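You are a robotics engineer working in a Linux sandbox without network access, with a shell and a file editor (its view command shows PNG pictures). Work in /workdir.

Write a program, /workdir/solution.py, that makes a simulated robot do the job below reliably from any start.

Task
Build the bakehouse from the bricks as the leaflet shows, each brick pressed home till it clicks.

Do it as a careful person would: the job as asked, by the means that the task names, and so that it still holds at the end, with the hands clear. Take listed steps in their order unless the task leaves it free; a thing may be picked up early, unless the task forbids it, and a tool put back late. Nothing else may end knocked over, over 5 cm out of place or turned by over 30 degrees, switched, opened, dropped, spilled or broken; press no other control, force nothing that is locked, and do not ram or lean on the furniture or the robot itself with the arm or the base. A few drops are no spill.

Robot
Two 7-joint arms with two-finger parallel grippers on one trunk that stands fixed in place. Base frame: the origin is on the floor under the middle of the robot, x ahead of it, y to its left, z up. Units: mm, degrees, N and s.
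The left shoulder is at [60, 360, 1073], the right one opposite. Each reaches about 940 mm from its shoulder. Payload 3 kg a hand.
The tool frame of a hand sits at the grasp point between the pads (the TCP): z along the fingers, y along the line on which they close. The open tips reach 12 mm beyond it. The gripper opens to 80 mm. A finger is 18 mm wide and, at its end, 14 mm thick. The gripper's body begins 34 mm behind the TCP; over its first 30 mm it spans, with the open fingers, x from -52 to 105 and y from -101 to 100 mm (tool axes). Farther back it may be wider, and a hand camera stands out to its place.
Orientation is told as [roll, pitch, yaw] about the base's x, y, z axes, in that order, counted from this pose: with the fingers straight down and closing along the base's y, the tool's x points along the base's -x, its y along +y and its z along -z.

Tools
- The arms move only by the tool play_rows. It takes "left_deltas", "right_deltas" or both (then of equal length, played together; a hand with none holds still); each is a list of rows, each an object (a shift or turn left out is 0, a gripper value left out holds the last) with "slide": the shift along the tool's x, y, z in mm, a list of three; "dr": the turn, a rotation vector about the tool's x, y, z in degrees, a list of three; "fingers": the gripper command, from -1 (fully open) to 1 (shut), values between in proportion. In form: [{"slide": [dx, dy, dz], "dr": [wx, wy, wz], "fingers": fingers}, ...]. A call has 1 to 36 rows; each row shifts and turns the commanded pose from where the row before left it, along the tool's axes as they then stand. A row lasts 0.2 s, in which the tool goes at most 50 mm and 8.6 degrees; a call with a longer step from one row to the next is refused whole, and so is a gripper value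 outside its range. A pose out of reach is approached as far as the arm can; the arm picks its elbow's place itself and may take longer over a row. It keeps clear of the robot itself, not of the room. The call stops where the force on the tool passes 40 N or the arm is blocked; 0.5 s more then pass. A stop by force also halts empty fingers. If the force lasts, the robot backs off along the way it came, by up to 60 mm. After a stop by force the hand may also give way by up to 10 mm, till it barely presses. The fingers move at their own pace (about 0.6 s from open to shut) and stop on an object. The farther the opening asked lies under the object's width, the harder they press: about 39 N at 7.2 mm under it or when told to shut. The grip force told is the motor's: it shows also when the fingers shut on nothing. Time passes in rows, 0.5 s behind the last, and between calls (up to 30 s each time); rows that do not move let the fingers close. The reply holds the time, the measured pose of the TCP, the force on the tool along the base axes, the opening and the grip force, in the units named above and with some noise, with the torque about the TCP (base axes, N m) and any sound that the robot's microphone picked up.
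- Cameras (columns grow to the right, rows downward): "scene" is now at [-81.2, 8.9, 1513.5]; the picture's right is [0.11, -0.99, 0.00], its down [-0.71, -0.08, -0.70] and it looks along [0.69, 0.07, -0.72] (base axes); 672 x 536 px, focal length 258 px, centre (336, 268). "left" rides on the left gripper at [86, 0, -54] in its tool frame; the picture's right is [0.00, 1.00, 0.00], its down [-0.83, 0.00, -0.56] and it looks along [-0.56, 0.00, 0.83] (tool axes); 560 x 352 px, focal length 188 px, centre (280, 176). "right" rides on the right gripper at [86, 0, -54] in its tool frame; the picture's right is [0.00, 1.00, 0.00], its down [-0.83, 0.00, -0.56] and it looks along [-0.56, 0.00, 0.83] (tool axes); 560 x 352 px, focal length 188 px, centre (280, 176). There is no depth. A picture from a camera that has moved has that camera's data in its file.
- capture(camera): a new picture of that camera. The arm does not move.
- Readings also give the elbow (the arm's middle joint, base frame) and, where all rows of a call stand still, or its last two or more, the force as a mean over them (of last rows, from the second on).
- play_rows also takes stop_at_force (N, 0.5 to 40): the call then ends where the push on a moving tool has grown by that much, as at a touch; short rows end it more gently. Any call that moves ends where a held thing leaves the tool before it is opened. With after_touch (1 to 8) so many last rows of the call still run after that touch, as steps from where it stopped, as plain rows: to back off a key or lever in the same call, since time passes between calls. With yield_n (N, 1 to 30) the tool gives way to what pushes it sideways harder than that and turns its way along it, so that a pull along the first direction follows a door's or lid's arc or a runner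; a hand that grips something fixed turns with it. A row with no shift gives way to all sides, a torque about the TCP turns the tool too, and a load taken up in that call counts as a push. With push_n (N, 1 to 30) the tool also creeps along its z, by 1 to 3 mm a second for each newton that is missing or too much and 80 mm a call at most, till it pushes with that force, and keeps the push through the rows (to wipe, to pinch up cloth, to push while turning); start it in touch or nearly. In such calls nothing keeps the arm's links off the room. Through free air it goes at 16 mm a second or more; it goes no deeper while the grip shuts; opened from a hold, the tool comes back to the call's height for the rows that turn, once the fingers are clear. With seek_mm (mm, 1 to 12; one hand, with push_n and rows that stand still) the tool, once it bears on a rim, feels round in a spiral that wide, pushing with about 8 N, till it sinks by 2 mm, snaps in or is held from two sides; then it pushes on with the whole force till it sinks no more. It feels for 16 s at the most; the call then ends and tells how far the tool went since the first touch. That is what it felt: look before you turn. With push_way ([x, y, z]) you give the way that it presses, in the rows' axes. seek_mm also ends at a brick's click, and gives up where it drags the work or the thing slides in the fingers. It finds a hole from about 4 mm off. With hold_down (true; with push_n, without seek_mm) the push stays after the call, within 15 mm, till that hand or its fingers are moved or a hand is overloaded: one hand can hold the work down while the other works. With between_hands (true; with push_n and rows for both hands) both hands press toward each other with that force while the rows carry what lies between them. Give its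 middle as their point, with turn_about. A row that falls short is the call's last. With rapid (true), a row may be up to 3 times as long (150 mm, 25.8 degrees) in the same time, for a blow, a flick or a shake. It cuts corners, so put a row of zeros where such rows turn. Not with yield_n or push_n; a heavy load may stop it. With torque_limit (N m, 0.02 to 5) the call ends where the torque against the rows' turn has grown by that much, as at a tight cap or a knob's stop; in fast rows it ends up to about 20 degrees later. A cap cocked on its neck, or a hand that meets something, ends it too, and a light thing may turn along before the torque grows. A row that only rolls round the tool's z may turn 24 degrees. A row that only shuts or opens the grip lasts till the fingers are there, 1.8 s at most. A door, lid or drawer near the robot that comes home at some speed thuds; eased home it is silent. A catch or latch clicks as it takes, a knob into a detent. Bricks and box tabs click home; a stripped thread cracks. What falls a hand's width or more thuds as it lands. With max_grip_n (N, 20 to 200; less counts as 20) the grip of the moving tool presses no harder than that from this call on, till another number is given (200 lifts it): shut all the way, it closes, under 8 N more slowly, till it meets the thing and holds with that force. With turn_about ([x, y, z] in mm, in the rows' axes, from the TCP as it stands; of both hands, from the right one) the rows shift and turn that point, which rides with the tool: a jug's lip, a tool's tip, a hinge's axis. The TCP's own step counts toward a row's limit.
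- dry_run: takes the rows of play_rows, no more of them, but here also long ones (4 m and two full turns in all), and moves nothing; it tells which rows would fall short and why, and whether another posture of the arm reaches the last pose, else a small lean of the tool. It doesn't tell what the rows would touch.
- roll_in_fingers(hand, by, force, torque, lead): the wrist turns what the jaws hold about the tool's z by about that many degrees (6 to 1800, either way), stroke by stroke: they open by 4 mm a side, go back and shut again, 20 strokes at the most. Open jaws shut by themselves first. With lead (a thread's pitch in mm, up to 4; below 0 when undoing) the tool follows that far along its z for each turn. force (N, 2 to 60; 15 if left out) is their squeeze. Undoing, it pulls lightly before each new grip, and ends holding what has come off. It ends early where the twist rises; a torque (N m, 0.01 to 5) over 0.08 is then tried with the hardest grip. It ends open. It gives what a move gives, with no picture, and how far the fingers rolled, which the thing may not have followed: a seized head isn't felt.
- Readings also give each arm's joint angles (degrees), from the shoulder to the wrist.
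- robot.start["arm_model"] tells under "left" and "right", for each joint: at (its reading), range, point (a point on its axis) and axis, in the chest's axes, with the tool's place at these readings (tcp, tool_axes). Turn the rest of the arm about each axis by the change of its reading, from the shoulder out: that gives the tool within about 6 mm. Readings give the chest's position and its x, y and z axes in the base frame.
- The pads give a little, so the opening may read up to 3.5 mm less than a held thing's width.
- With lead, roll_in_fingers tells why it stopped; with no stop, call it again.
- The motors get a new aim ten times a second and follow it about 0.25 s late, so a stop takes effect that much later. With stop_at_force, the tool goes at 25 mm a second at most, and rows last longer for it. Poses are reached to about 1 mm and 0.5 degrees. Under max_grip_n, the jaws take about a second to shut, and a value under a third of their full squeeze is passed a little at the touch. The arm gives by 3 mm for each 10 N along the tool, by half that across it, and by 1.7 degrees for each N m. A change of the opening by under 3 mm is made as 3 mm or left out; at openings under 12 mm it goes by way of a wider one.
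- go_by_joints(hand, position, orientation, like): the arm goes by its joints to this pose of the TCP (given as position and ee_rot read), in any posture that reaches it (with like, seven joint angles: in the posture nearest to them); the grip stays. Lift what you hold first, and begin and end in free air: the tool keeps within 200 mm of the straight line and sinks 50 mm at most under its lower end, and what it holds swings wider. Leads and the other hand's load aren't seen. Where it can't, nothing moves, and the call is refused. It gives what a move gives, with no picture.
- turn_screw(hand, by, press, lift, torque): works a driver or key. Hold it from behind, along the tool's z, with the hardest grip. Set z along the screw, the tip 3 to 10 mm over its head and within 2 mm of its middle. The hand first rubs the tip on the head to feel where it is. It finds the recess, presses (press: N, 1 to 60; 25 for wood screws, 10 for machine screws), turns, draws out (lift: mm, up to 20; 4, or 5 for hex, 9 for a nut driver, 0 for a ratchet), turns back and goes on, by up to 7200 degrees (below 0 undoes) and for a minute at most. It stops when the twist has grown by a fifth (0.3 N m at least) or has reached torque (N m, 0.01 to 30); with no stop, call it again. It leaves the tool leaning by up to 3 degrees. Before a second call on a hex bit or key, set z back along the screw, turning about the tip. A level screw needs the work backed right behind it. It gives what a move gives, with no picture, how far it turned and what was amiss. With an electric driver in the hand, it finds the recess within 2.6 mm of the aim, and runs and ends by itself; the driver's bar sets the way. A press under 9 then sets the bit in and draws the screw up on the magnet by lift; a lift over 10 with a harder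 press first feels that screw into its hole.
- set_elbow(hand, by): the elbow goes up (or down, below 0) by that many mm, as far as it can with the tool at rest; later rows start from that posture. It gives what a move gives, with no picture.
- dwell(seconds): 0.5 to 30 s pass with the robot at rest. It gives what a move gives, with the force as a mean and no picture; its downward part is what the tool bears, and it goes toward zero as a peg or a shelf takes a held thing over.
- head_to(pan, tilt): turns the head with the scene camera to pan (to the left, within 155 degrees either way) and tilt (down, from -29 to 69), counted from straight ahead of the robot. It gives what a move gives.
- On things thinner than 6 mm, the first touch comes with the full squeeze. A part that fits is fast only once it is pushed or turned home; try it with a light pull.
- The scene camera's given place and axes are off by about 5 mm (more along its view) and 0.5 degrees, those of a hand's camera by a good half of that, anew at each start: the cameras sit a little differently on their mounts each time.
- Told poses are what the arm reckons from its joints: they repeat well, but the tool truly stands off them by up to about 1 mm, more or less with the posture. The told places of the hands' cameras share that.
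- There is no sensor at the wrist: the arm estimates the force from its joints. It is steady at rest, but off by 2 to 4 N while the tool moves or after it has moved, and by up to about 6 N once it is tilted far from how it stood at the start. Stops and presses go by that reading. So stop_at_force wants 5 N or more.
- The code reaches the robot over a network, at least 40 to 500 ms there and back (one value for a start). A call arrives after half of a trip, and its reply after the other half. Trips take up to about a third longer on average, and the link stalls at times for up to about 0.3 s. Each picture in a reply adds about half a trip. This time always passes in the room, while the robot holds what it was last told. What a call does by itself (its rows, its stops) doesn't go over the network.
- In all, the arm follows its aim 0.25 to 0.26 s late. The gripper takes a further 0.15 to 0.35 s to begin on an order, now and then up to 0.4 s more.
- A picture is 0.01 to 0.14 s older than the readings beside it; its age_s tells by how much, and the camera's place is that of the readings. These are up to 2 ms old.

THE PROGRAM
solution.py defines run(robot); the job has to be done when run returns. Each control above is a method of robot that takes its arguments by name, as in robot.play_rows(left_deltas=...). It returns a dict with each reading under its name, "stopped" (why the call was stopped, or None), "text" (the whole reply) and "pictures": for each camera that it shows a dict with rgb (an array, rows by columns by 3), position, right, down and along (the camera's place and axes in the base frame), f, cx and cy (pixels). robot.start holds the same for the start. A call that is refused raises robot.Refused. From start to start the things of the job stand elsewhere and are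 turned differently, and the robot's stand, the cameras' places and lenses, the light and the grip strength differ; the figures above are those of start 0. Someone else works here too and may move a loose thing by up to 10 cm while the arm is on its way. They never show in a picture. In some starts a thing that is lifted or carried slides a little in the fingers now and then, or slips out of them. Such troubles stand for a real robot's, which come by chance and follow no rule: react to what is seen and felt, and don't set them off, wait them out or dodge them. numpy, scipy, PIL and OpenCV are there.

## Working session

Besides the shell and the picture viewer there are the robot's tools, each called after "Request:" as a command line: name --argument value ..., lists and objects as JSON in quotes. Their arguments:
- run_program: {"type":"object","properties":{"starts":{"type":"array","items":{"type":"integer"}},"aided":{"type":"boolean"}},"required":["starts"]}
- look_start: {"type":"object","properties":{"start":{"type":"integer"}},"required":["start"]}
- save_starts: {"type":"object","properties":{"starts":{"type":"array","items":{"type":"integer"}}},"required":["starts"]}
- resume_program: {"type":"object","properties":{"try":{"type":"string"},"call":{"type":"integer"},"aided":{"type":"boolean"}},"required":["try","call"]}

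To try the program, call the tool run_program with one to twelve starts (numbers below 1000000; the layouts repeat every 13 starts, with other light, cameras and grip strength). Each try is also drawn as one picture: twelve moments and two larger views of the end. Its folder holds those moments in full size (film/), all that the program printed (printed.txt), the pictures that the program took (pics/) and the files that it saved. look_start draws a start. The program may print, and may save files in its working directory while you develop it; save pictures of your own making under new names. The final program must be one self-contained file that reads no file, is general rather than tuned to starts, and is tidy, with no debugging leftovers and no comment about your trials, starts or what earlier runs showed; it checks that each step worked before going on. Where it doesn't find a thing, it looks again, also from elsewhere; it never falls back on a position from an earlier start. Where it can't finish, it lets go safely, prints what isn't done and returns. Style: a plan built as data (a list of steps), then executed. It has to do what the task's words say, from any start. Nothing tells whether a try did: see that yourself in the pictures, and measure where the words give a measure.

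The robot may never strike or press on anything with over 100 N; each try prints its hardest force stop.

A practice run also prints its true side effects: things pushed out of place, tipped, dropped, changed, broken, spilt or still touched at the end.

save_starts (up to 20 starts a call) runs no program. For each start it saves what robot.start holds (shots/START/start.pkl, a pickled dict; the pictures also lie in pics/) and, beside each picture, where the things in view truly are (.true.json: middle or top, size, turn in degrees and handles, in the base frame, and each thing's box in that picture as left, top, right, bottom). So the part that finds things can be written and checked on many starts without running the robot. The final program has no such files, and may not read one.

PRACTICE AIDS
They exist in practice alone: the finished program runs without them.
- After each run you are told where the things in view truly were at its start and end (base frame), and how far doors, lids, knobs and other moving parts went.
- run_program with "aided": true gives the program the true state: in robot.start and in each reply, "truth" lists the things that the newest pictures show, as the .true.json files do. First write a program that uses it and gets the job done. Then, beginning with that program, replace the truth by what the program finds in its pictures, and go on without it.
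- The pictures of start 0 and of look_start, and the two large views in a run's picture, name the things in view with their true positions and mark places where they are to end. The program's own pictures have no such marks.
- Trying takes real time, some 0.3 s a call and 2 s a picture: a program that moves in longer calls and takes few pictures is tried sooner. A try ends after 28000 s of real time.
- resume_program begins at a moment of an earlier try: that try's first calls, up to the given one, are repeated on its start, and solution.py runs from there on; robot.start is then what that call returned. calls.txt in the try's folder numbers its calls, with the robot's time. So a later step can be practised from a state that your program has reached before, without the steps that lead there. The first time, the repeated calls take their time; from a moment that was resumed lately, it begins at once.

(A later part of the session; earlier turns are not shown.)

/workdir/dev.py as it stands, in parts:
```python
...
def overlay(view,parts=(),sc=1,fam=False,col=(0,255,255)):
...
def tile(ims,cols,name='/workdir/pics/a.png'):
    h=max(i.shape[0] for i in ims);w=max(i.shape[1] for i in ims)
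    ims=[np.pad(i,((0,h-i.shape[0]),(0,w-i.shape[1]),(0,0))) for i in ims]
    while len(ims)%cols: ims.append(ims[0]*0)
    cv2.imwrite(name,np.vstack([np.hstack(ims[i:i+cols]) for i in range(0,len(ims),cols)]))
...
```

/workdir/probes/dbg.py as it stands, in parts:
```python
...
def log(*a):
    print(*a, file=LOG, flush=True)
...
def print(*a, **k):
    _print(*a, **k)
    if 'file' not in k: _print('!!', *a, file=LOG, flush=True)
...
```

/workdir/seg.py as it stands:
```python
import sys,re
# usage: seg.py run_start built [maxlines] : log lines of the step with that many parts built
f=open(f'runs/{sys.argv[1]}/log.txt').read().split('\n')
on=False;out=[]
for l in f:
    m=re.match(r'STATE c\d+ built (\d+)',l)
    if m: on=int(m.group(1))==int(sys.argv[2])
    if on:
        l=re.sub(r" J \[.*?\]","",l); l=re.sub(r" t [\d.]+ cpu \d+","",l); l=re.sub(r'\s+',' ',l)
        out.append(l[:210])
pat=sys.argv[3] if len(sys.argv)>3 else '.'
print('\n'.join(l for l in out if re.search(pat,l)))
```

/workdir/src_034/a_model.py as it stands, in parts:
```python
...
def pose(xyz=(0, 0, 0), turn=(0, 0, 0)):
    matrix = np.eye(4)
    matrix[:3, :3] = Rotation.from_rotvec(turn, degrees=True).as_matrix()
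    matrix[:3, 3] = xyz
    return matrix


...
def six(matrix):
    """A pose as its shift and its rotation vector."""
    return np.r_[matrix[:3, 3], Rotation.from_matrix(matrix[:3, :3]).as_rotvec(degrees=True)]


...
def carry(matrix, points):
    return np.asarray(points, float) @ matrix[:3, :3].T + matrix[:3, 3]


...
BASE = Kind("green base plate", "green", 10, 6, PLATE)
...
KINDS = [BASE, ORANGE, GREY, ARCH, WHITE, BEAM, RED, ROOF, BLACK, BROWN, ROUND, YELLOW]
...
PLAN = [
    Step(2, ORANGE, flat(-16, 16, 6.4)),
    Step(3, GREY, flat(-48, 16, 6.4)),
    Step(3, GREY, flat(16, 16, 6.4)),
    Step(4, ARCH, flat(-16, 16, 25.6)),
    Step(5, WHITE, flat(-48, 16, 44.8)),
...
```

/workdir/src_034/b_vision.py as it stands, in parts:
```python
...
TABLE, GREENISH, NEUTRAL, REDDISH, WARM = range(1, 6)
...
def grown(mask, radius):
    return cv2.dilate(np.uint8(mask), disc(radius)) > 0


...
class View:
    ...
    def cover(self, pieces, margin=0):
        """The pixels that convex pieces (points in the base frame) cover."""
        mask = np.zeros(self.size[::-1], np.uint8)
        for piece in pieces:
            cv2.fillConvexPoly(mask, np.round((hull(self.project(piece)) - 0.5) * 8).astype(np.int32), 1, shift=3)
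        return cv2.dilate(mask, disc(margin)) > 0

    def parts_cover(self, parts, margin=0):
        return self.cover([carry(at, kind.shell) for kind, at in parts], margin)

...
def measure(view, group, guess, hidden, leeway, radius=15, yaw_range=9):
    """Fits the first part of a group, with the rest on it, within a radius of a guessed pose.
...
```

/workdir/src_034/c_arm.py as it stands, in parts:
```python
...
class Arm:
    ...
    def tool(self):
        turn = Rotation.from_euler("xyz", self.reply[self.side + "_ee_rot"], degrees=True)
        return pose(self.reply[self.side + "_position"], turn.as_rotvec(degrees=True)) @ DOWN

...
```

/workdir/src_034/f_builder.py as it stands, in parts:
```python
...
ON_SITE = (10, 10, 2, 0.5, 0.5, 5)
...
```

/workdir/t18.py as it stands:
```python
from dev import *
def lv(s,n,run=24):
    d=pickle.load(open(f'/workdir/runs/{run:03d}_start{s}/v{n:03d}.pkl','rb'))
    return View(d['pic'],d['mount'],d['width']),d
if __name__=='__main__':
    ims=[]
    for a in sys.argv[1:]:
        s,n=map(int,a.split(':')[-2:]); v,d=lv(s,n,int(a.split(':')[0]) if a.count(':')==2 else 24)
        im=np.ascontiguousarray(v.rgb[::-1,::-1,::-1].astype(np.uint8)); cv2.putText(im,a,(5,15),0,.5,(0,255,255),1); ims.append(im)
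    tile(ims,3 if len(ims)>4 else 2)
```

View /workdir/pics/b.png

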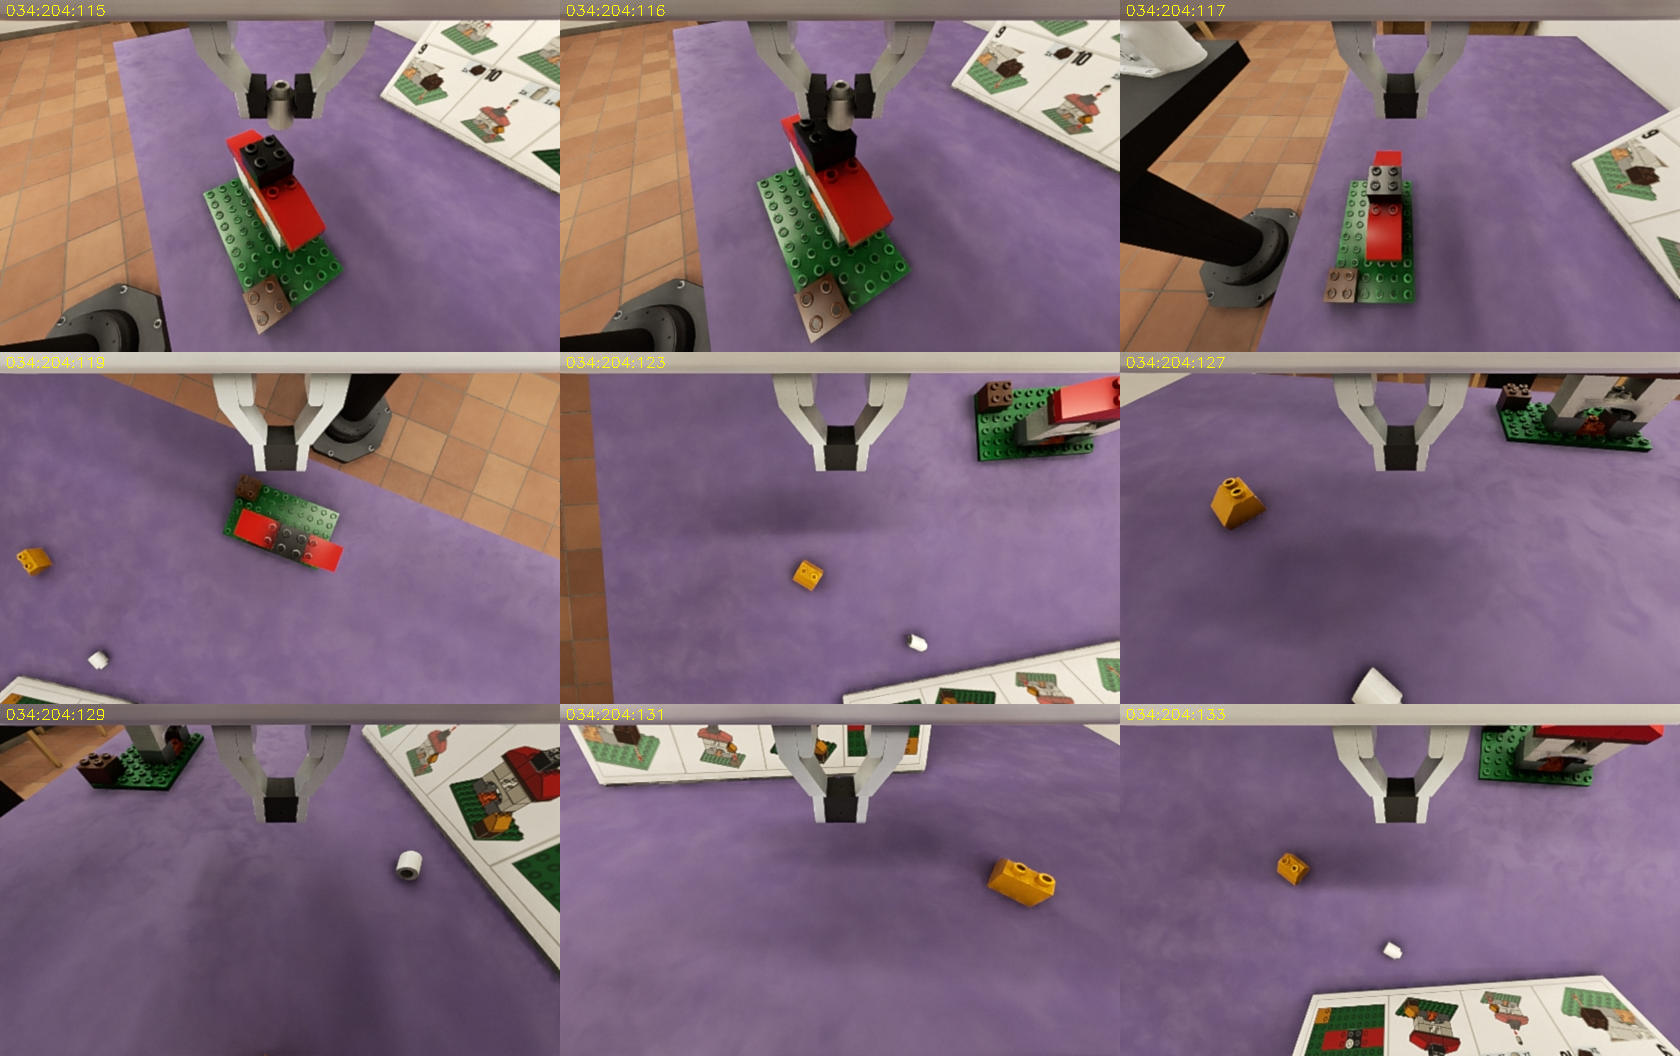

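View /workdir/pics/a.png

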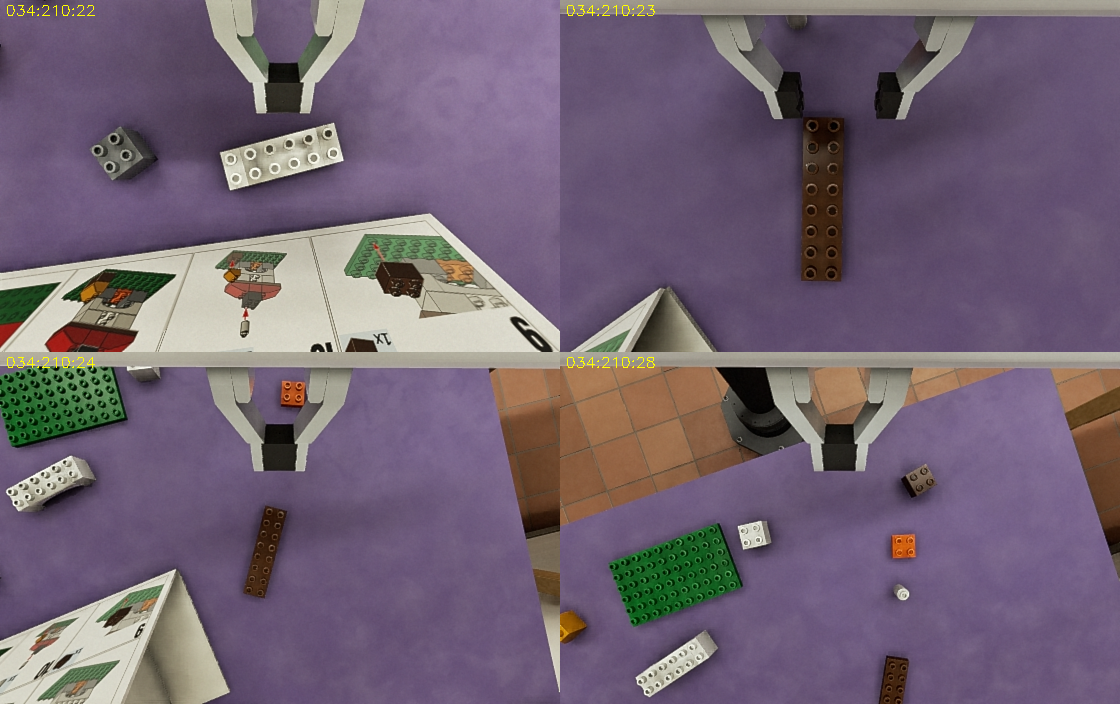

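```bash
cd /workdir && python seg.py 034_start204 11 "measure|PUSHED|PERFORM|seat" | head -20;  python seg.py 034_start204 10 "measure|PUSHED|PERFORM|seat|RUB|load" | head -50; for s in 204 206 207 209 211; do echo == $s; grep -B7 -A9 "isn't where it was" runs/034_start$s/log.txt | grep -v "MAP\|max_grip\|stop_at" | sed 's/ J \[.*\]//' | cut -c1-170; done
```

```text
PERFORM Carry left brown brick [747.44 49.96 -42.99] tilt 15 step
 measure green base plate [ 669.82 -116.29 740.1 -0.23 0.18 -89.34] 0.75
 seat: part off [ 1.64 -3.05 31.49 0.19 -0.2 -0.45]
 measure green base plate [ 669.67 -115.15 739.25 -0.02 0.02 -89.56] 0.77
 seat: part off [0.13 3.04 8.09 0.1 0.2 0.48]
 PUSHED gap 0.09 clicked True brown brick tool off home [ 0.24 -0.29 -0.03 0.13 -0. -0.1 ]
PERFORM Carry right black brick [ 760.82 -524.68 22.81] tilt 0 step
 load [ 0.1 -0.04 0. 0. -0. -0.29] 0.44
 measure green base plate [ 670.87 -111.96 740.1 0.35 0.78 -89.69] 0.71
 load [ 0.41 0.02 -2.37 -0.01 0.58 -0.35] 0.55
 seat: part off [ 2.43 0.16 28.52 0.09 0.58 -0.36]
 measure green base plate [ 670.85 -112.2 739.41 -0.17 0.37 -89.64] 0.64
 load [ 0.36 -0.06 -2.39 -0.06 0.67 -0.52] 0.6
 seat: part off [-0.7 0.13 8.11 0.04 0.17 -0.58]
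 PUSHED gap 1.91 clicked False black brick tool off home [-0.17 -0.58 -1.91 0.16 0.07 0.08]
 measure green base plate [ 670.97 -112.15 742.15 0.15 0.89 -89.81] 0.81
 PUSHED gap 3.85 clicked False bare
 measure green base plate [ 670.28 -112.39 741.12 0.36 1. -89.75] 0.8
 PUSHED gap 4.05 clicked False bare
 load [ 0.58 0.04 0. 0. 0. -0.32] 0.62
 measure green base plate [ 670.54 -112.34 740.73 0.25 0.71 -89.55] 0.73
 load [ 0.45 -0. 0. -0. -0. -0.38] 0.61
 seat: part off [ 0.56 0.75 31.75 -0. 0. -0.03]
 measure green base plate [ 670.53 -112.67 739.34 -0.34 0.25 -89.63] 0.63
 load [ 0.34 -0.03 0. -0. 0. -0.46] 0.6
 seat: part off [-1.13 0.67 6.65 0.1 0. -0.03]
 RUB 0.7 2.2
 PUSHED gap -0.55 clicked True black brick tool off home [0.22 0.54 0.55 0.3 0.1 0.13]
== 204
PERFORM Carry right red slope [ 821.87 -115.13   -5.82] tilt 0 step
  look v068 c327 right at [ 813.1 -115.   790.7] -6 t 705.0 cpu 87
  load [ 1.26 -0.02  0.    0.   -0.   -0.09] 0.49
  look v069 c329 right at [686.4 -63.2 857.8] 90 t 710.1 cpu 87
  measure green base plate None
!! Trying again, since the house isn't where it was.
  look v070 c332 right at [650.2 -81.  915.4] -155 t 717.6 cpu 89
  look v071 c334 right at [ 784.9 -238.9  784.8] -5 t 726.1 cpu 89
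  look v072 c343 right at [ 746.3 -245.1  914.9] -171 t 743.8 cpu 90
== 206
PERFORM Carry left grey brick [584.83 -60.39 -47.45] tilt 0 step
  look v039 c174 left at [584.7 -60.  792.1] -47 t 372.2 cpu 60
  load [-0.23 -0.19  0.    0.    0.    0.04] 0.56
  look v040 c176 left at [706.5   4.4 794. ] -44 t 374.7 cpu 61
  measure green base plate None
!! Trying again, since the house isn't where it was.
  look v041 c179 left at [672.   23.8 912.6] 152 t 383.8 cpu 63
  look v042 c182 left at [584.8 -59.7 786.7] 43 t 394.0 cpu 64
  look v043 c192 left at [553.7 -33.9 915.2] 141 t 412.4 cpu 64
== 207
  look v084 c392 left at [723.7 -55.5 798.4] -152 t 758.9 cpu 111
  measure green base plate [721.99  18.11 740.5    0.39  -0.26 -61.36] 0.82
  load [0.03 0.06 0.09 0.   0.   0.05] 0.45
  seat: part off [ 1.42  0.93 31.19 -0.1   0.2  -0.57]
  look v085 c395 left at [724.3 -55.1 774.6] -151 t 765.0 cpu 115
  measure green base plate None
!! Trying again, since the house isn't where it was.
  look v086 c398 left at [690.3 -33.1 915. ] 149 t 771.0 cpu 116
  look v087 c400 left at [689.4 180.3 789.5] -89 t 776.6 cpu 116
  look v088 c409 left at [650.5 190.6 914.4] 164 t 790.0 cpu 117
== 209
  look v084 c391 left at [720.4 -81.  799.1] -161 t 778.0 cpu 111
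  measure green base plate [731.31 -11.12 741.05   0.36  -0.31 -71.51] 0.81
  load [0.09 0.07 0.09 0.   0.   0.17] 0.5
  seat: part off [ 1.13 -1.52 31.79 -0.1   0.3   0.9 ]
  look v085 c394 left at [721.4 -84.6 775.6] -162 t 784.2 cpu 114
  measure green base plate None
!! Trying again, since the house isn't where it was.
  look v086 c397 left at [688.9 -61.7 914.5] 146 t 790.1 cpu 116
  look v087 c400 left at [631.1 224.  791.1] 49 t 800.0 cpu 116
  look v088 c409 left at [653.8 219.1 916.1] 167 t 817.4 cpu 117
--
  look v103 c446 left at [721.  -82.7 799.1] -161 t 922.9 cpu 132
  measure green base plate [732.24 -11.87 741.35   0.32  -0.3  -71.39] 0.8
  load [ 0.27  0.09  0.09  0.   -0.   -0.11] 0.51
  seat: part off [ 2.4  -0.52 31.99 -0.1   0.1   0.6 ]
  look v104 c449 left at [723.5 -83.9 775.1] -161 t 930.2 cpu 136
  measure green base plate None
!! Trying again, since the house isn't where it was.
  look v105 c452 left at [690.4 -61.3 915.1] 146 t 936.4 cpu 137
  look v106 c454 left at [630.4 225.8 790.7] -11 t 944.5 cpu 138
  look v107 c463 left at [654.1 218.  915.2] 167 t 960.3 cpu 138
== 211
PERFORM Carry right grey brick [ 628.24 -454.85    9.1 ] tilt 0 step
  look v081 c312 right at [ 628.  -455.   793.5] 99 t 737.2 cpu 98
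  load [ 0.23 -0.08  0.   -0.   -0.    0.24] 0.53
  look v082 c314 right at [675.2 -22.2 796.4] -12 t 742.5 cpu 98
  measure green base plate None
!! Trying again, since the house isn't where it was.
  look v083 c317 right at [640.1 -41.2 914.3] -152 t 753.6 cpu 101
  look v084 c319 right at [ 628.9 -451.2  788.7] 39 t 762.4 cpu 102
  look v085 c328 right at [ 662.7 -454.9  915.3] 171 t 779.3 cpu 103
--
PERFORM Carry right grey brick [ 629.5  -449.57   38.7 ] tilt 0 step
  look v100 c367 right at [ 629.3 -449.7  793.7] 39 t 885.6 cpu 117
  load [ 0.84 -0.   -0.   -0.    0.    0.05] 0.49
  look v101 c369 right at [675.  -21.7 799. ] -10 t 890.2 cpu 118
  measure green base plate None
!! Trying again, since the house isn't where it was.
  look v102 c372 right at [640.1 -41.8 916.2] -152 t 900.8 cpu 120
  look v103 c374 right at [ 629.3 -449.4  788.2] 69 t 908.3 cpu 121
  look v104 c383 right at [ 662.6 -456.4  914.7] 171 t 923.1 cpu 121
```

```bash
cd /workdir && export OMP_NUM_THREADS=1 OPENBLAS_NUM_THREADS=1; cat > t38.py <<'P'
from t18 import *
K={k.name:k for k in KINDS}
ims=[]
for a in sys.argv[1:]:
    run,s,n,radius=map(int,a.split(':'))
    v,d=lv(s,n,run)
    group=[(BASE,np.eye(4))]+[(st.kind,st.at) for st in PLAN[:d['built']]]
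    hidden=v.blind|(v.cover([carry(v.tool@d['load'][1],K[d['load'][0]].box)],4) if d['load'] else False)
    fits=[]
    _f=fit_looks
    def fl(*a,**k):
        r=_f(*a,**k); fits.append(r); return r
    globals()['fit_looks']=fl
    import dev; dev.fit_looks=fl
    r=dev.measure(v,group,d['base'],hidden,ON_SITE,radius)
    dev.fit_looks=_f; globals()['fit_looks']=_f
    f=fits[-1] if fits else None
    if f:
        drawn=v.parts_cover([(BASE,f.pose)]); shown=~hidden&~v.parts_cover([(o,f.pose@at) for o,at in group[1:]],2)
        w1=~grown(~drawn,2)&(v.family==TABLE)&shown; w2=grown(drawn,8)&~grown(drawn,4)&(v.family==GREENISH)&shown
        print(a,r is not None,six(d['base']),six(f.pose),round(f.misfit,2),w1.sum(),w2.sum(),(drawn&shown).sum())
    at=f.pose if f else d['base']
    ims+=[overlay(v),overlay(v,[(k,at@p) for k,p in group],fam=True)]
tile(ims,4)
P
python t38.py 34:204:69:15 34:206:40:15 34:207:85:0 34:209:85:0 34:211:82:15 34:211:101:15
```

```text
34:204:69:15 False [ 670.92 -110.63  739.75    0.      0.    -89.6 ] [ 673.3  -115.75  742.73   -0.5    -1.26  -89.77] 0.88 0 10 10385
34:206:40:15 False [682.97   4.66 739.5    0.     0.   -44.39] [679.98   8.07 740.02  -0.06  -1.22 -44.19] 0.92 0 6 28540
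34:207:85:0 False [721.99  18.11 739.9    0.     0.   -61.36] [720.88  18.26 739.97  -0.12   0.19 -60.8 ] 0.88 2 0 17870
34:209:85:0 False [731.31 -11.12 739.85   0.     0.   -71.51] [730.96 -10.6  739.67   0.01  -0.57 -71.29] 0.89 163 0 17645
34:211:82:15 False [655.47 -34.28 739.85   0.     0.   -11.54] [645.99 -32.85 739.58   0.11   0.09 -10.83] 0.93 0 4 28177
34:211:101:15 False [655.59 -34.86 739.85   0.     0.   -10.84] [650.47 -33.61 739.93   0.02  -0.62 -10.48] 0.94 0 4 28849
```

View /workdir/pics/a.png

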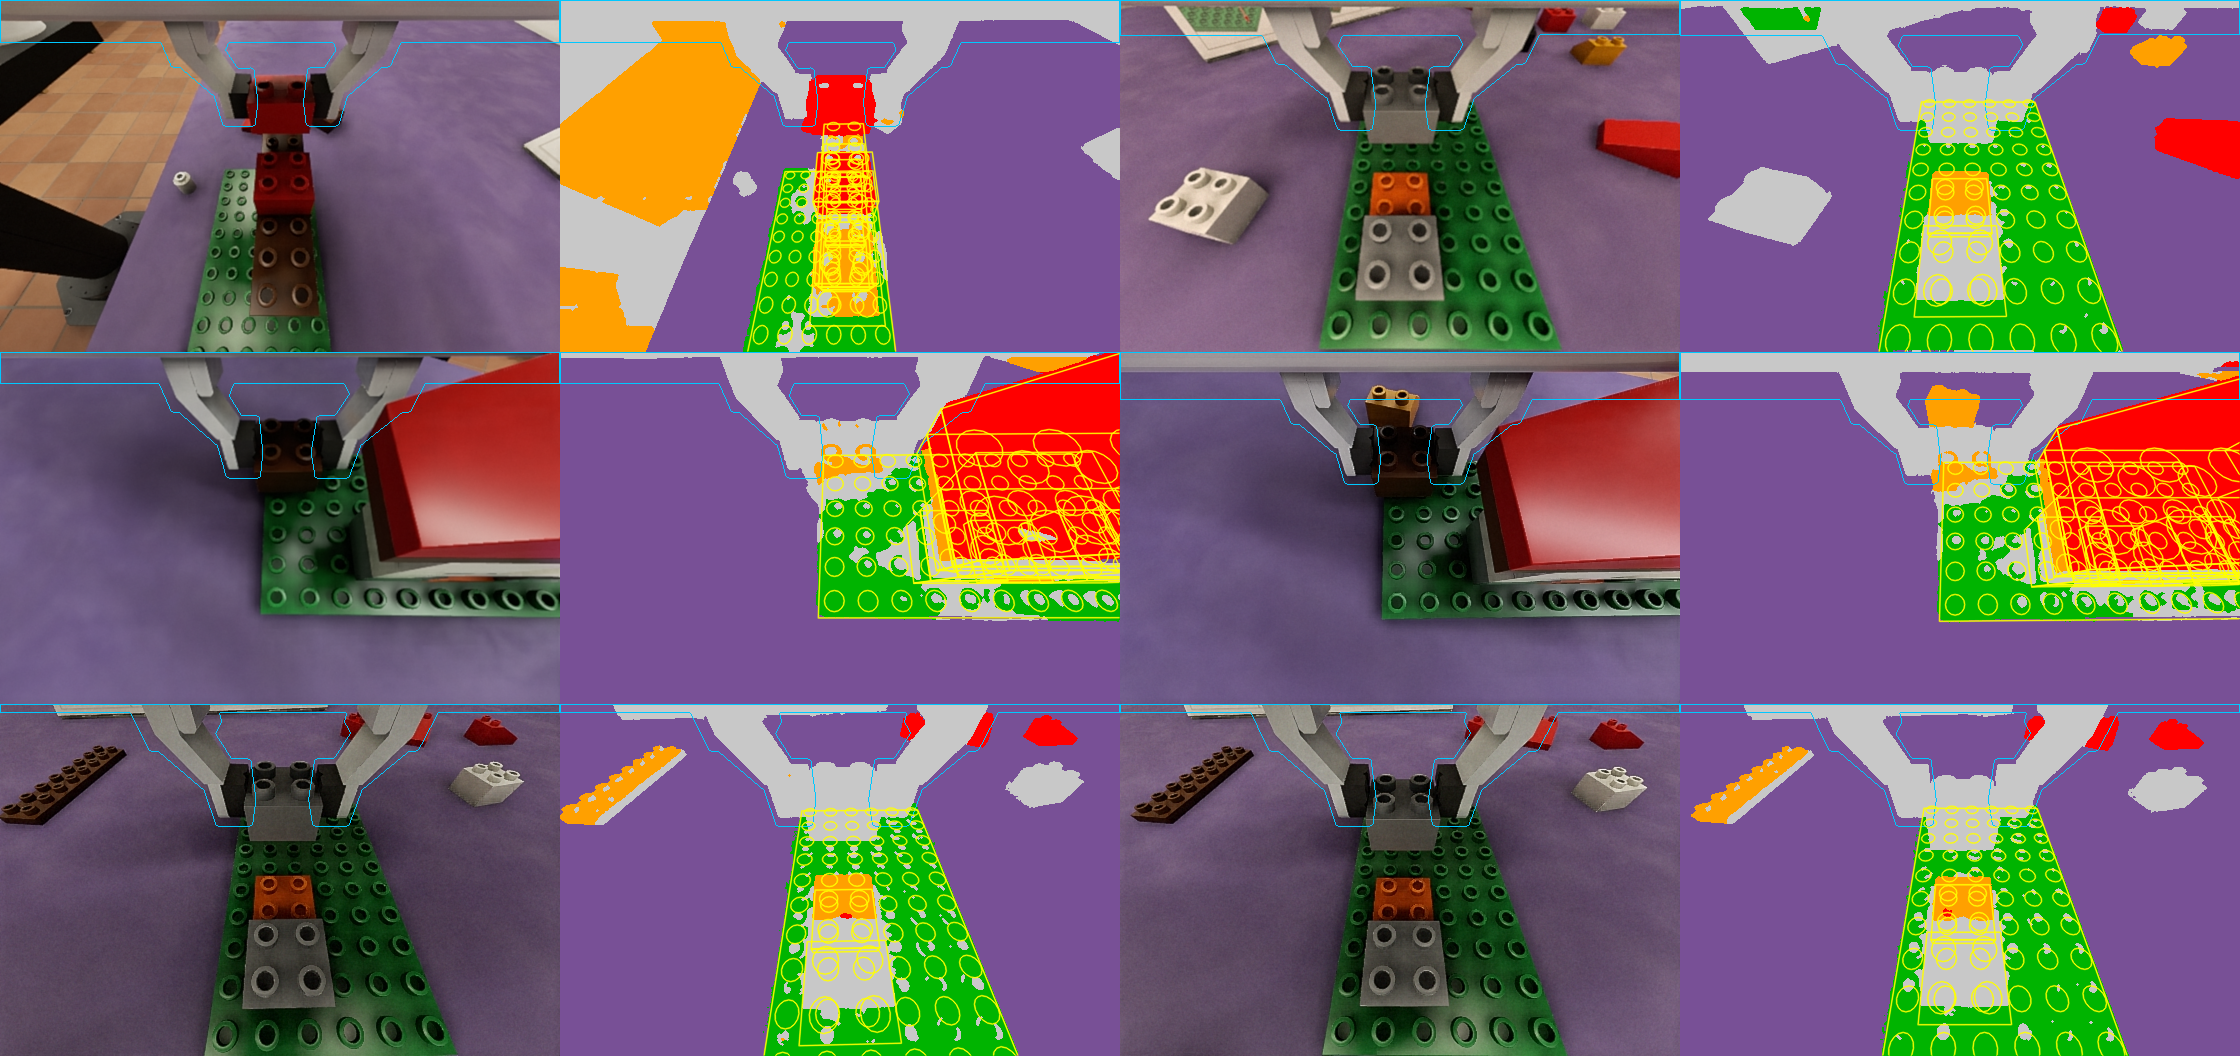

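```bash
cd /workdir && python seg.py 034_start211 0 | sed -n '/PERFORM Carry left orange/,$p' | grep -v "look v" | head -60; python - <<'P'
import re,glob,numpy as np
print('slides')
for f in sorted(glob.glob('/workdir/runs/0[23]*_start*/log.txt')):
    if f.split('/')[-2][:3] in('032','033'): continue
    kind=None;last=None
    for l in open(f):
        m=re.match(r'PERFORM (\w+) \w+ (.*?) \[',l)
        if m: kind=m[2];last=None
        m=re.match(r'  load \[(.*?)\] (\S+)',l)
        if m:
            v=np.array(m[1].split(),float)
            if (abs(v[2])>1 or abs(v[4])>1.5 or (last is not None and abs(v[0]-last[0])>2)) and (last is None or abs(v-last).max()>0.8): print(f.split('/')[-2],kind,v,m[2],'prev',last)
            last=v
        if 'left the tool' in l or "isn't held" in l or "sit right" in l: print(f.split('/')[-2],kind,l.strip()[:90])
P
```

```text
PERFORM Carry left orange plate [669.11 259.38 -2.07] tilt 0 step
 play c110 l 9 {'stop_at_force': 7} at [669.5 259. 755.6] off [-0.4 -0.36 -0.55 0.1 -0.1 0.23] F [-1.3, -1.1, 2.1] w 40.0 
 play c111 l 1 {'max_grip_n': 200} at [669.5 259.1 755.7] off [-0.4 -0.26 -0.65 0.1 -0.1 -0.27] F [-1.0, -0.7, 2.1] w 30.8 
 load [ 0.77 0.07 -0. -0. -0. -0.15] 0.56
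!! Trying again, since the orange plate isn't held by its sides.
 play c122 l 10 {'stop_at_force': 7} at [675.7 254.2 760.7] off [-0.59 -0.97 -6.47 -0.2 -0.2 -0.21] F [-0.6, -0.6, 0.9] w 24.6 stopped in row 10 (left hand): the force on the tool changed by as muc 
 play c123 l 1 {'max_grip_n': 20} at [674.7 254.2 760.8] off [ 0.88 0.47 -0.1 -0. 0. -0.1 ] F [-0.3, -0.4, 0.4] w 24.8 
 play c124 l 1 {'max_grip_n': 20} at [674.7 254.2 760.8] off [ 0.88 0.47 -0.1 -0. 0. -0.1 ] F [-0.3, -0.3, 0.5] w 34.8 
 play c126 l 1 {'max_grip_n': 20} at [675.1 254.8 805.3] off [ 0.25 0.81 0.4 -0. 0. -0.1 ] F [0.2, -1.7, 0.6] w 34.8 
 play c127 l 1 {'max_grip_n': 200} at [675.1 254.7 805.3] off [ 0.29 0.72 0.4 -0. 0. -0. ] F [0.1, -1.8, 0.7] w 42.8 
MAP 739.85 [('red brick', [878.0, -172.0], 0.58, 1), ('white brick', [789.0, 298.0], 0.87, 1), ('long brown plate', [823.0, 153.0], 0.89, 1), ('grey brick', [729.0, -134.0], 0.87, 1), ('white brick', [722.0, -2
 measure green base plate [657.9 -35.52 738.99 -0.33 -0.18 -11.21] 0.8
STATE c160 built 0 next orange plate
 examine x -> orange plate [674.25 254.59 739.48 0. 0. 27.85] 0.3 
PERFORM Carry left orange plate [674.25 254.59 27.85] tilt 0 step
 play c164 l 9 {'stop_at_force': 7} at [674.3 254. 754.8] off [ 0.23 -0.55 0.25 0.4 0. 0.15] F [-1.1, -0.9, -0.3] w 40.0 
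 play c165 l 1 {'max_grip_n': 200} at [674.2 254. 754.7] off [ 0.32 -0.5 0.35 0.4 0. 0.15] F [-1.1, -0.9, -0.1] w 30.8 
 load [ 1.37 0.04 0. -0. -0. -0.47] 0.52
 play c168 RAISED at [658. 102.4 793.2] stopped in row 12 (left hand): the held thing left the tool; the commanded pose is now the measured one
!! Trying again, since the orange plate has left the fingers.
MAP 739.85 [('red brick', [878.0, -171.0], 0.7, 1), ('white brick', [787.0, 296.0], 0.9, 1), ('long brown plate', [824.0, 154.0], 0.92, 1), ('grey brick', [729.0, -132.0], 0.89, 1), ('white brick', [723.0, -221
 measure green base plate [657.75 -35.47 738.3 -0.23 -0.3 -11.23] 0.81
STATE c203 built 0 next orange plate
 examine x -> orange plate [659.92 127.66 740.18 0. 0. -32.61] 0.3 
PERFORM Carry left orange plate [659.92 127.66 -32.61] tilt 0 step
 play c207 l 9 {'stop_at_force': 7} at [659.6 127.8 754.5] off [ 0.05 0.34 0.55 0.1 -0. -0.21] F [0.1, 0.1, 0.4] w 40.0 
 play c208 l 1 {'max_grip_n': 200} at [659.6 127.8 754.4] off [ 0.05 0.34 0.65 0.1 -0. -0.21] F [0.1, 0.0, 0.5] w 30.8 
 load [ 1.68 0.13 -0. -0. 0. -0.09] 0.49
 measure green base plate [657.53 -36.11 739.93 0.06 -0.13 -11.63] 0.36
 load [ 0.22 -0.03 -0. -0. 0. -0.26] 0.46
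 seat: part off [-2.35 -0.43 31.5 -0.2 -0.3 0.37]
 play c214 l 8 {'stop_at_force': 7} at [645.5 -16.9 768.5] off [ 0.5 0.22 -0.2 0.1 -0.3 0.13] F [-0.7, -0.7, 1.7] w 30.8 
 measure green base plate [657.62 -36.17 740.03 -0.08 -0.06 -11.68] 0.38
 load [ 1.11 -0.07 -0. -0. 0. -0.19] 0.44
 seat: part off [ 0.66 -0.21 7.71 -0.1 -0.3 -0.01]
 settled [-0.46 -0.42 0.4 0.2 0. -0.11]
 bear c221 l 9 at [646.8 -16.6 764.8] off [ -0.81 2.69 -11.89 -0.56 -0.46 0.01] F [-2.0, 1.2, 21.1] w 30.8 
 bear c222 l 4 at [646.7 -16.6 764.6] off [ -1.5 4.47 -15.47 -0.96 -0.66 0.1 ] F [0.8, -0.7, 24.8] w 30.8 
 bear c223 l 4 at [646.7 -16.4 763.6] off [ -1.48 5.03 -16.92 -1.06 -0.66 0.1 ] F [-0.2, -1.3, 28.5] w 30.8 
 RUB 0.7 2.2
 bear c224 l 8 at [646.6 -16.4 763.7] off [-0.07 0.82 -3.08 -0.36 -0.46 0.11] F [-0.2, -1.3, 6.3] w 30.8 
 bear c225 l 35 at [646.7 -16.6 763.7] off [-0.24 0.96 -3.08 -0.46 -0.46 0.11] F [-0.1, -0.8, 5.9] w 30.8 
 bear c226 l 5 at [646.6 -16.6 763.6] off [-0.84 2.51 -8.8 -0.86 -0.56 0.1 ] F [0.1, -1.2, 15.5] w 30.8 
 bear c227 l 5 at [646.5 -16.5 763.5] off [ -1.42 4.24 -15.56 -0.96 -0.66 0.1 ] F [0.7, -1.2, 26.8] w 30.8 
 bear c228 l 3 at [646.5 -16.5 763.3] off [ -1.63 4.86 -17.71 -1.06 -0.66 0.1 ] F [-0.9, -0.1, 30.2] w 30.8 
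 RUB 2.0 3.8
 bear c229 l 9 at [646.7 -16.6 763.3] off [-0.25 0.96 -2.98 -0.36 -0.46 0.11] F [-0.1, -1.1, 6.1] w 30.8 
 bear c230 l 35 at [647.2 -16.2 763.3] off [ 0.24 1.37 -2.98 -0.46 -0.46 0.01] F [0.4, -0.4, 5.1] w 30.8 
 bear c231 l 5 at [647.1 -16.1 763.2] off [-0.26 2.9 -8.8 -0.76 -0.56 0.01] F [-0.5, 0.5, 14.5] w 30.8 
 bear c232 l 5 at [647.1 -16.2 763.2] off [ -1.02 4.78 -15.67 -0.86 -0.56 0. ] F [-0.2, 0.7, 26.3] w 30.8 
 bear c233 l 3 at [647.1 -16.2 763.2] off [ -1.24 5.4 -17.92 -0.96 -0.56 0. ] F [-2.1, 1.7, 30.2] w 30.8 
 bear c234 l 10 at [646.5 -16.4 763.3] off [ 0.16 0.02 -0.54 -0.26 -0.36 0.01] F [0.4, -0.6, 3.3] w 30.8 
 PUSHED gap 2.5 clicked False orange plate tool off home [ 0.11 0.69 -2.5 -0.2 -0.3 0.01]
 play c235 l 1 {'max_grip_n': 20} at [646.5 -16.4 763.3] off [ 0.16 0.02 -0.54 -0.26 -0.36 0.01] F [-0.5, -0.2, 3.5] w 31.0 
 play c236 l 1 {'max_grip_n': 20} at [646.2 -16.3 763. ] off [ 0.19 -0.29 -0.24 -0.16 -0.36 0.11] F [-0.8, -0.2, 2.8] w 41.0 
 PRESS left [-16. 16. 29.5]
 measure green base plate [655.31 -36.71 739.55 -0.04 -0.1 -11.98] 0.6
 play c241 l 6 {'stop_at_force': 7} at [642.8 -17.2 774.4] off [ 0.29 0.48 0.45 0.2 -0.1 0.12] F [0.5, 0.0, 2.8] w 0.0 
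 bear c242 l 8 at [642.9 -17.8 773.2] off [ -2.29 -0.75 -10.88 0.3 -0.6 0.12] F [0.2, 1.3, 21.4] w 0.0 
 bear c243 l 4 at [642.9 -17.8 773.1] off [ -4.14 -1.29 -14.71 0.4 -0.9 0.12] F [3.3, -0.1, 26.9] w 0.0 
slides
024_start0 long brown plate [ 3.32  0.01 -4.29  0.09 -0.02  0.04] 0.71 prev [-0.12 -0.06  0.   -0.    0.   -0.25]
024_start0 long brown plate [-0.58  0.16 -0.    0.    0.   -0.65] 0.7 prev [ 2.6  -0.14 -4.74  0.03  0.74 -0.23]
024_start0 long brown plate [-2.75  0.01 -0.   -0.    0.    0.13] 0.48 prev [-0.66  0.12 -0.    0.   -0.   -0.72]
024_start0 red brick [-0.31 -0.26 -0.   -0.    0.    0.37] 0.6 prev [ 2.72 -0.25 -0.    0.    0.   -0.55]
024_start10 red slope [ 1.03 -0.02 -0.01  0.01 -2.37 -0.32] 0.48 prev [-0.5   0.2  -0.    0.   -0.    0.44]
024_start10 red slope [ 1.27  0.01  0.24  0.07 -2.79 -0.27] 0.48 prev [ 0.94  0.04  0.    0.   -0.   -0.15]
024_start10 red slope [ 0.34  0.16  0.58 -0.07 -2.24  0.11] 0.47 prev [ 1.34 -0.04  0.28  0.02 -2.4  -0.3 ]
024_start10 red slope [-1.2   0.15 -0.23  0.02  2.68 -0.13] 0.57 prev [-0.81  0.1   0.    0.   -0.   -0.25]
024_start12 white round brick [ 0.78 -0.13 -1.48  0.04  2.51 -0.  ] 0.56 prev [-0.98 -0.27  0.   -0.    0.    0.  ]
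024_start12 white round brick [ 0.86 -0.14 -1.79  0.09  3.67 -0.  ] 0.48 prev [ 0.78 -0.13 -1.48  0.04  2.51 -0.  ]
024_start2 red brick play c661 r 17  at [ 771.2 -315.4  860.8] off [212.1  -82.28   0.3   -0.09  -0.44  66.18] 
024_start2 red slope [ 0.28  0.07 -2.94 -0.04  4.78 -0.03] 0.68 prev [-0.7   0.13  0.   -0.   -0.   -0.13]
024_start2 red slope [ 1.39 -0.24 -3.6  -0.04  5.02  0.06] 0.81 prev [ 0.28  0.07 -2.94 -0.04  4.78 -0.03]
024_start2 red slope [-0.52  0.08 -4.59  0.04  4.97 -0.2 ] 0.6 prev [ 1.39 -0.24 -3.6  -0.04  5.02  0.06]
024_start2 red slope play c816 r 17  at [ 638.7 -307.7  857.9] off [166.13  52.01   0.69  -0.37   0.01 -54.84] 
024_start2 white round brick [ 0.85 -0.08 -2.23  0.02  3.8   0.  ] 0.54 prev [ 0.16 -0.15 -0.   -0.    0.   -0.  ]
024_start2 white round brick [ 1.95 -0.11 -3.62 -0.02  4.11  0.  ] 0.48 prev [ 0.85 -0.08 -2.23  0.02  3.8   0.  ]
024_start3 red slope [ 1.74 -0.23 -0.    0.   -0.   -0.06] 0.64 prev [-0.29 -0.22 -0.    0.   -0.   -0.08]
024_start3 white round brick [ 0.91 -0.12  0.52  0.02  3.79 -0.  ] 0.63 prev None
024_start3 white round brick [ 2.54 -0.22 -0.83  0.05  2.76 -0.  ] 0.62 prev [ 0.91 -0.12  0.52  0.02  3.79 -0.  ]
024_start3 white round brick [ 2.17 -0.13 -1.05  0.08  4.26 -0.  ] 0.45 prev [ 2.54 -0.22 -0.83  0.05  2.76 -0.  ]
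024_start4 orange plate play c139 l 13  at [684.3  43.1 795.3] off [163.76   1.18  -1.57   0.13   0.44 -40.91] F [
024_start4 long brown plate play c313 l 19  at [828.6 236.9 852.9] off [-139.5   365.07   36.29    5.67    0.04   20.2
024_start4 red slope [-1.1   0.32 -0.3  -0.05  4.51  0.13] 0.63 prev [-1.43 -0.03 -0.    0.    0.   -0.03]
024_start4 brown brick [ 0.49  0.01 -3.92  0.01 -1.08  0.31] 0.61 prev [ 0.14 -0.08  0.    0.    0.    0.14]
024_start4 brown brick [ 0.36 -0.06 -3.55  0.15 -2.81  0.11] 0.51 prev [ 0.49  0.01 -3.92  0.01 -1.08  0.31]
024_start4 white round brick [ 0.99  0.24 -0.72 -0.03  2.47  0.  ] 0.48 prev [ 0.75  0.11  0.   -0.    0.   -0.  ]
024_start5 white round brick [ 0.63  0.03 -2.1   0.04  2.28 -0.  ] 0.68 prev None
024_start5 grey brick [-0.66  0.08 -0.   -0.    0.   -0.41] 0.77 prev [-2.73  0.11 -0.    0.   -0.    0.17]
024_start6 white round brick [ 0.29 -0.13 -1.98  0.01  3.43 -0.  ] 0.69 prev None
024_start6 white round brick [ 0.79 -0.12 -2.99 -0.05  4.09  0.  ] 0.5 prev [ 0.29 -0.13 -1.98  0.01  3.43 -0.  ]
024_start6 white round brick [-0.05 -0.09 -1.76 -0.09  3.26  0.  ] 0.47 prev [ 0.79 -0.12 -2.99 -0.05  4.09  0.  ]
024_start7 grey brick [ 0.39  0.13 -2.68  0.    0.06  0.34] 0.49 prev [-0.8   0.16  0.   -0.    0.    0.14]
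024_start7 grey brick [ 0.55  0.15 -2.6  -0.1  -0.91  0.33] 0.5 prev [ 0.39  0.13 -2.68  0.    0.06  0.34]
024_start7 white brick [ 0.33  0.19 -3.74 -0.04 -1.07  0.38] 0.67 prev [-0.94  0.   -0.    0.    0.    0.18]
024_start7 black brick [ 1.1   0.16 -2.27 -0.08 -2.14  0.07] 0.73 prev None
024_start7 brown brick [ 1.44  0.23 -2.28 -0.1   0.51  0.04] 0.52 prev None
024_start7 white round brick [ 1.77  0.19 -1.33  0.02  3.32 -0.  ] 0.6 prev None
024_start7 white round brick [ 2.86  0.16 -2.48  0.07  4.89 -0.  ] 0.56 prev [ 1.77  0.19 -1.33  0.02  3.32 -0.  ]
024_start8 brown brick [-1.28  0.21  0.19 -0.08  3.09 -0.02] 0.68 prev None
024_start8 white round brick [ 0.83  0.17 -2.12 -0.01  2.96 -0.  ] 0.62 prev None
024_start8 white round brick [ 1.74  0.11 -3.94 -0.06  5.7   0.  ] 0.44 prev [ 0.83  0.17 -2.12 -0.01  2.96 -0.  ]
024_start8 white round brick [ 1.65  0.1  -4.15 -0.12  6.84  0.01] 0.42 prev [ 1.74  0.11 -3.94 -0.06  5.7   0.  ]
025_start3 red brick [ 0.61 -0.17 -2.23  0.07 -0.4  -0.14] 0.41 prev None
026_start18 grey brick [ 0.97 -0.1  -2.26  0.02 -0.34  0.02] 0.57 prev None
026_start18 white brick [-1.36  0.07 -2.31 -0.05 -1.56 -0.22] 0.64 prev [-0.99  0.1  -0.    0.   -0.   -0.44]
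026_start18 white brick [-1.21  0.08 -4.04  0.02  0.58 -0.12] 0.56 prev [-1.36  0.07 -2.31 -0.05 -1.56 -0.22]
026_start18 red brick [ 1.14 -0.18 -2.37  0.13 -0.76  0.2 ] 0.51 prev None
026_start18 black brick [ 1.22 -0.18 -2.51 -0.17  0.51 -0.19] 0.48 prev None
026_start19 white brick play c241 RAISED at [ 692.8 -186.6  833.3] stopped in row 4 (right hand): the held thing l
026_start21 black brick [ 2.01  0.27 -2.52  0.31 -0.31  0.37] 0.42 prev None
026_start21 white round brick [ 2.7  -0.02 -2.24 -0.   -0.    0.  ] 0.54 prev None
026_start21 white round brick [ 0.36 -0.07  0.   -0.   -0.    0.  ] 0.43 prev [ 2.7  -0.02 -2.24 -0.   -0.    0.  ]
026_start22 red slope [-2.98  0.01 -2.41  0.1   6.57 -0.25] 0.81 prev [ 0.62 -0.01 -0.   -0.   -0.   -0.28]
026_start22 red slope [-2.35 -0.05 -3.67  0.06  1.72  0.33] 0.84 prev [-2.98  0.01 -2.41  0.1   6.57 -0.25]
026_start22 red slope [-1.09  0.04 -5.68 -0.12  0.49 -0.09] 0.71 prev [-2.35 -0.05 -3.67  0.06  1.72  0.33]
026_start22 red slope [ 1.89  0.05 -0.   -0.    0.   -0.21] 0.79 prev [-1.09  0.04 -5.68 -0.12  0.49 -0.09]
026_start22 black brick play c451 RAISED at [ 700.8 -167.4  881. ] stopped in row 14 (right hand): the held thing 
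026_start23 red slope [ 3.13 -0.07 -4.98  0.04  0.7   0.04] 0.69 prev None
026_start23 red slope [ 1.4  -0.01 -5.52 -0.01  2.06  0.07] 0.8 prev [ 3.13 -0.07 -4.98  0.04  0.7   0.04]
026_start23 white round brick [ 3.14 -0.05 -3.02  0.   -0.   -0.  ] 0.57 prev [-1.43 -0.1   0.   -0.    0.   -0.  ]
026_start23 white round brick [-1.35 -0.04 -0.    0.    0.   -0.  ] 0.54 prev [ 3.14 -0.05 -3.02  0.   -0.   -0.  ]
026_start24 orange plate [ 1.6   0.08  0.    0.   -0.    0.29] 0.44 prev [ 3.81 -0.    0.    0.   -0.    0.28]
026_start24 white brick [-1.16  0.06  0.    0.    0.    0.07] 0.54 prev [ 1.   -0.01  0.   -0.   -0.   -0.03]
026_start24 brown brick play c394 RAISED at [650.5 262.4 884.7] stopped in row 9 (left hand): the held thing left 
026_start28 white brick [ 0.26  0.25 -2.33  0.12 -4.41 -0.59] 0.84 prev [-0.47  0.47 -0.    0.   -0.    0.06]
026_start28 white brick [-0.59  0.39 -4.63 -0.24 -0.17  0.15] 0.48 prev [ 0.26  0.25 -2.33  0.12 -4.41 -0.59]
026_start33 black brick [ 0.32  0.25 -2.56  0.03 -1.24 -0.1 ] 0.74 prev None
026_start33 red slope [-4.24  0.08 -2.26 -0.07  0.88 -0.2 ] 0.72 prev [-0.3  -0.13  0.   -0.   -0.    0.08]
026_start33 red slope [-2.92 -0.14 -3.45 -0.1  -5.81  0.07] 0.65 prev [-4.24  0.08 -2.26 -0.07  0.88 -0.2 ]
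026_start33 red slope [-3.13 -0.19 -4.32  0.02 -7.07  0.16] 0.64 prev [-2.92 -0.14 -3.45 -0.1  -5.81  0.07]
026_start33 red slope [ 1.14 -0.12  0.    0.   -0.    0.04] 0.78 prev [-3.13 -0.19 -4.32  0.02 -7.07  0.16]
029_start23 None play c410 RAISED at [721.7 -96.5 815.1] stopped in row 25 (right hand): the held thing lef
029_start23 None [ 0.56 -0.06 -2.19  0.03  0.09 -0.12] 0.48 prev [-0.22  0.04  0.    0.   -0.   -0.2 ]
031_start101 white round brick [ 4.6  -0.16 -2.81  0.   -0.    0.  ] 0.6 prev [ 0.07 -0.22  0.    0.    0.   -0.  ]
031_start101 white round brick [-0.05 -0.24 -0.   -0.    0.    0.  ] 0.54 prev [ 4.6  -0.16 -2.81  0.   -0.    0.  ]
031_start103 black brick [ 0.4  -0.17 -2.57  0.15  0.12  0.11] 0.44 prev None
031_start103 black brick [ 0.42 -0.19 -2.4   0.26  0.23  0.05] 0.45 prev None
031_start103 brown brick [ 1.41 -0.19 -3.07  0.2  -0.32  0.33] 0.44 prev None
031_start107 red brick [ 1.34  0.07 -2.67  0.07 -0.55 -0.04] 0.45 prev None
031_start107 red slope [ 0.56  0.12 -2.18  0.01  0.05 -0.14] 0.51 prev None
031_start107 red slope [ 1.76  0.05 -2.67 -0.25 -0.48  0.15] 0.55 prev None
031_start107 black brick [-0.56  0.19 -2.61  0.18  1.15 -0.52] 0.34 prev None
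031_start107 black brick [-1.49  0.14 -2.22  0.25  1.46 -0.42] 0.39 prev [-0.31  0.19 -2.86  0.31  1.15 -0.35]
031_start107 brown brick [ 0.64  0.09 -2.38  0.03  0.15 -0.09] 0.4 prev None
034_start200 orange plate !! Trying again, since the orange plate isn't held by its sides.
034_start200 orange plate play c140 RAISED at [683.2  73.7 915.4] stopped in row 18 (left hand): the held thing left
034_start200 orange plate [ 0.26  0.06 -0.    0.   -0.   -0.04] 0.79 prev [-7.22 -0.06 -0.   -0.   -0.    0.08]
034_start201 grey brick [ 0.03 -0.04  0.   -0.   -0.   -0.07] 0.46 prev [ 2.13 -0.03  0.   -0.   -0.    0.01]
034_start201 white brick [ 0.64  0.24 -3.35  0.08  0.37  0.21] 0.37 prev [ 0.82  0.14  0.    0.   -0.   -0.06]
034_start202 black brick [ 0.17 -0.31 -3.41  0.08 -1.22 -0.21] 0.79 prev None
034_start202 grey brick [ 1.47 -0.27 -2.57  0.22 -0.09  0.08] 0.54 prev None
034_start202 long brown plate [-0.13  0.21 -3.2   0.01 -0.05  0.03] 0.41 prev [-0.09  0.13 -0.   -0.   -0.    0.01]
034_start202 red brick [ 0.85 -0.36 -2.28 -0.13 -0.23  0.14] 0.5 prev None
034_start202 black brick [-0.87 -0.3  -2.31  0.03  0.45 -0.21] 0.39 prev None
034_start204 orange plate [-1.21  0.01  0.    0.   -0.    0.04] 0.48 prev [ 1.    0.04  0.   -0.   -0.    0.08]
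034_start204 grey brick [ 1.04 -0.07 -2.54 -0.01 -4.11  0.09] 0.86 prev [ 0.72  0.05 -0.   -0.    0.   -0.26]
034_start204 grey brick [ 1.21 -0.03 -5.6  -0.05  1.05  0.08] 0.55 prev [ 1.04 -0.07 -2.54 -0.01 -4.11  0.09]
034_start204 black brick [ 0.41  0.02 -2.37 -0.01  0.58 -0.35] 0.55 prev [ 0.1  -0.04  0.    0.   -0.   -0.29]
034_start207 long brown plate [ 1.31  0.08 -3.27 -0.28 -0.08 -0.31] 0.36 prev [ 0.99  0.18  0.    0.   -0.   -0.25]
034_start207 brown brick [ 0.22  0.02 -2.14 -0.28  0.26 -0.34] 0.68 prev None
034_start208 long brown plate [ 0.48  0.03 -2.54  0.2   0.21 -0.18] 0.39 prev [ 0.33  0.05  0.    0.    0.   -0.02]
034_start210 white arch [ 2.02 -0.85 -4.42  0.17  1.25 -0.19] 0.87 prev None
034_start210 white arch [ 1.51 -1.31 -4.18  0.27  1.55 -0.82] 0.84 prev [ 2.34 -1.37 -4.52  0.21  0.92 -0.51]
034_start210 white arch [ 0.98 -0.18 -3.98  0.05  1.13 -0.38] 0.87 prev [ 1.51 -1.31 -4.18  0.27  1.55 -0.82]
034_start210 white arch [ 0.07  0.14 -6.34  0.09  1.75 -0.31] 0.66 prev [ 0.98 -0.18 -3.98  0.05  1.13 -0.38]
034_start211 orange plate !! Trying again, since the orange plate isn't held by its sides.
034_start211 orange plate play c168 RAISED at [658.  102.4 793.2] stopped in row 12 (left hand): the held thing left
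034_start211 orange plate [-2.67  0.05  0.    0.   -0.   -0.75] 0.45 prev [ 1.11 -0.07 -0.   -0.    0.   -0.19]
```

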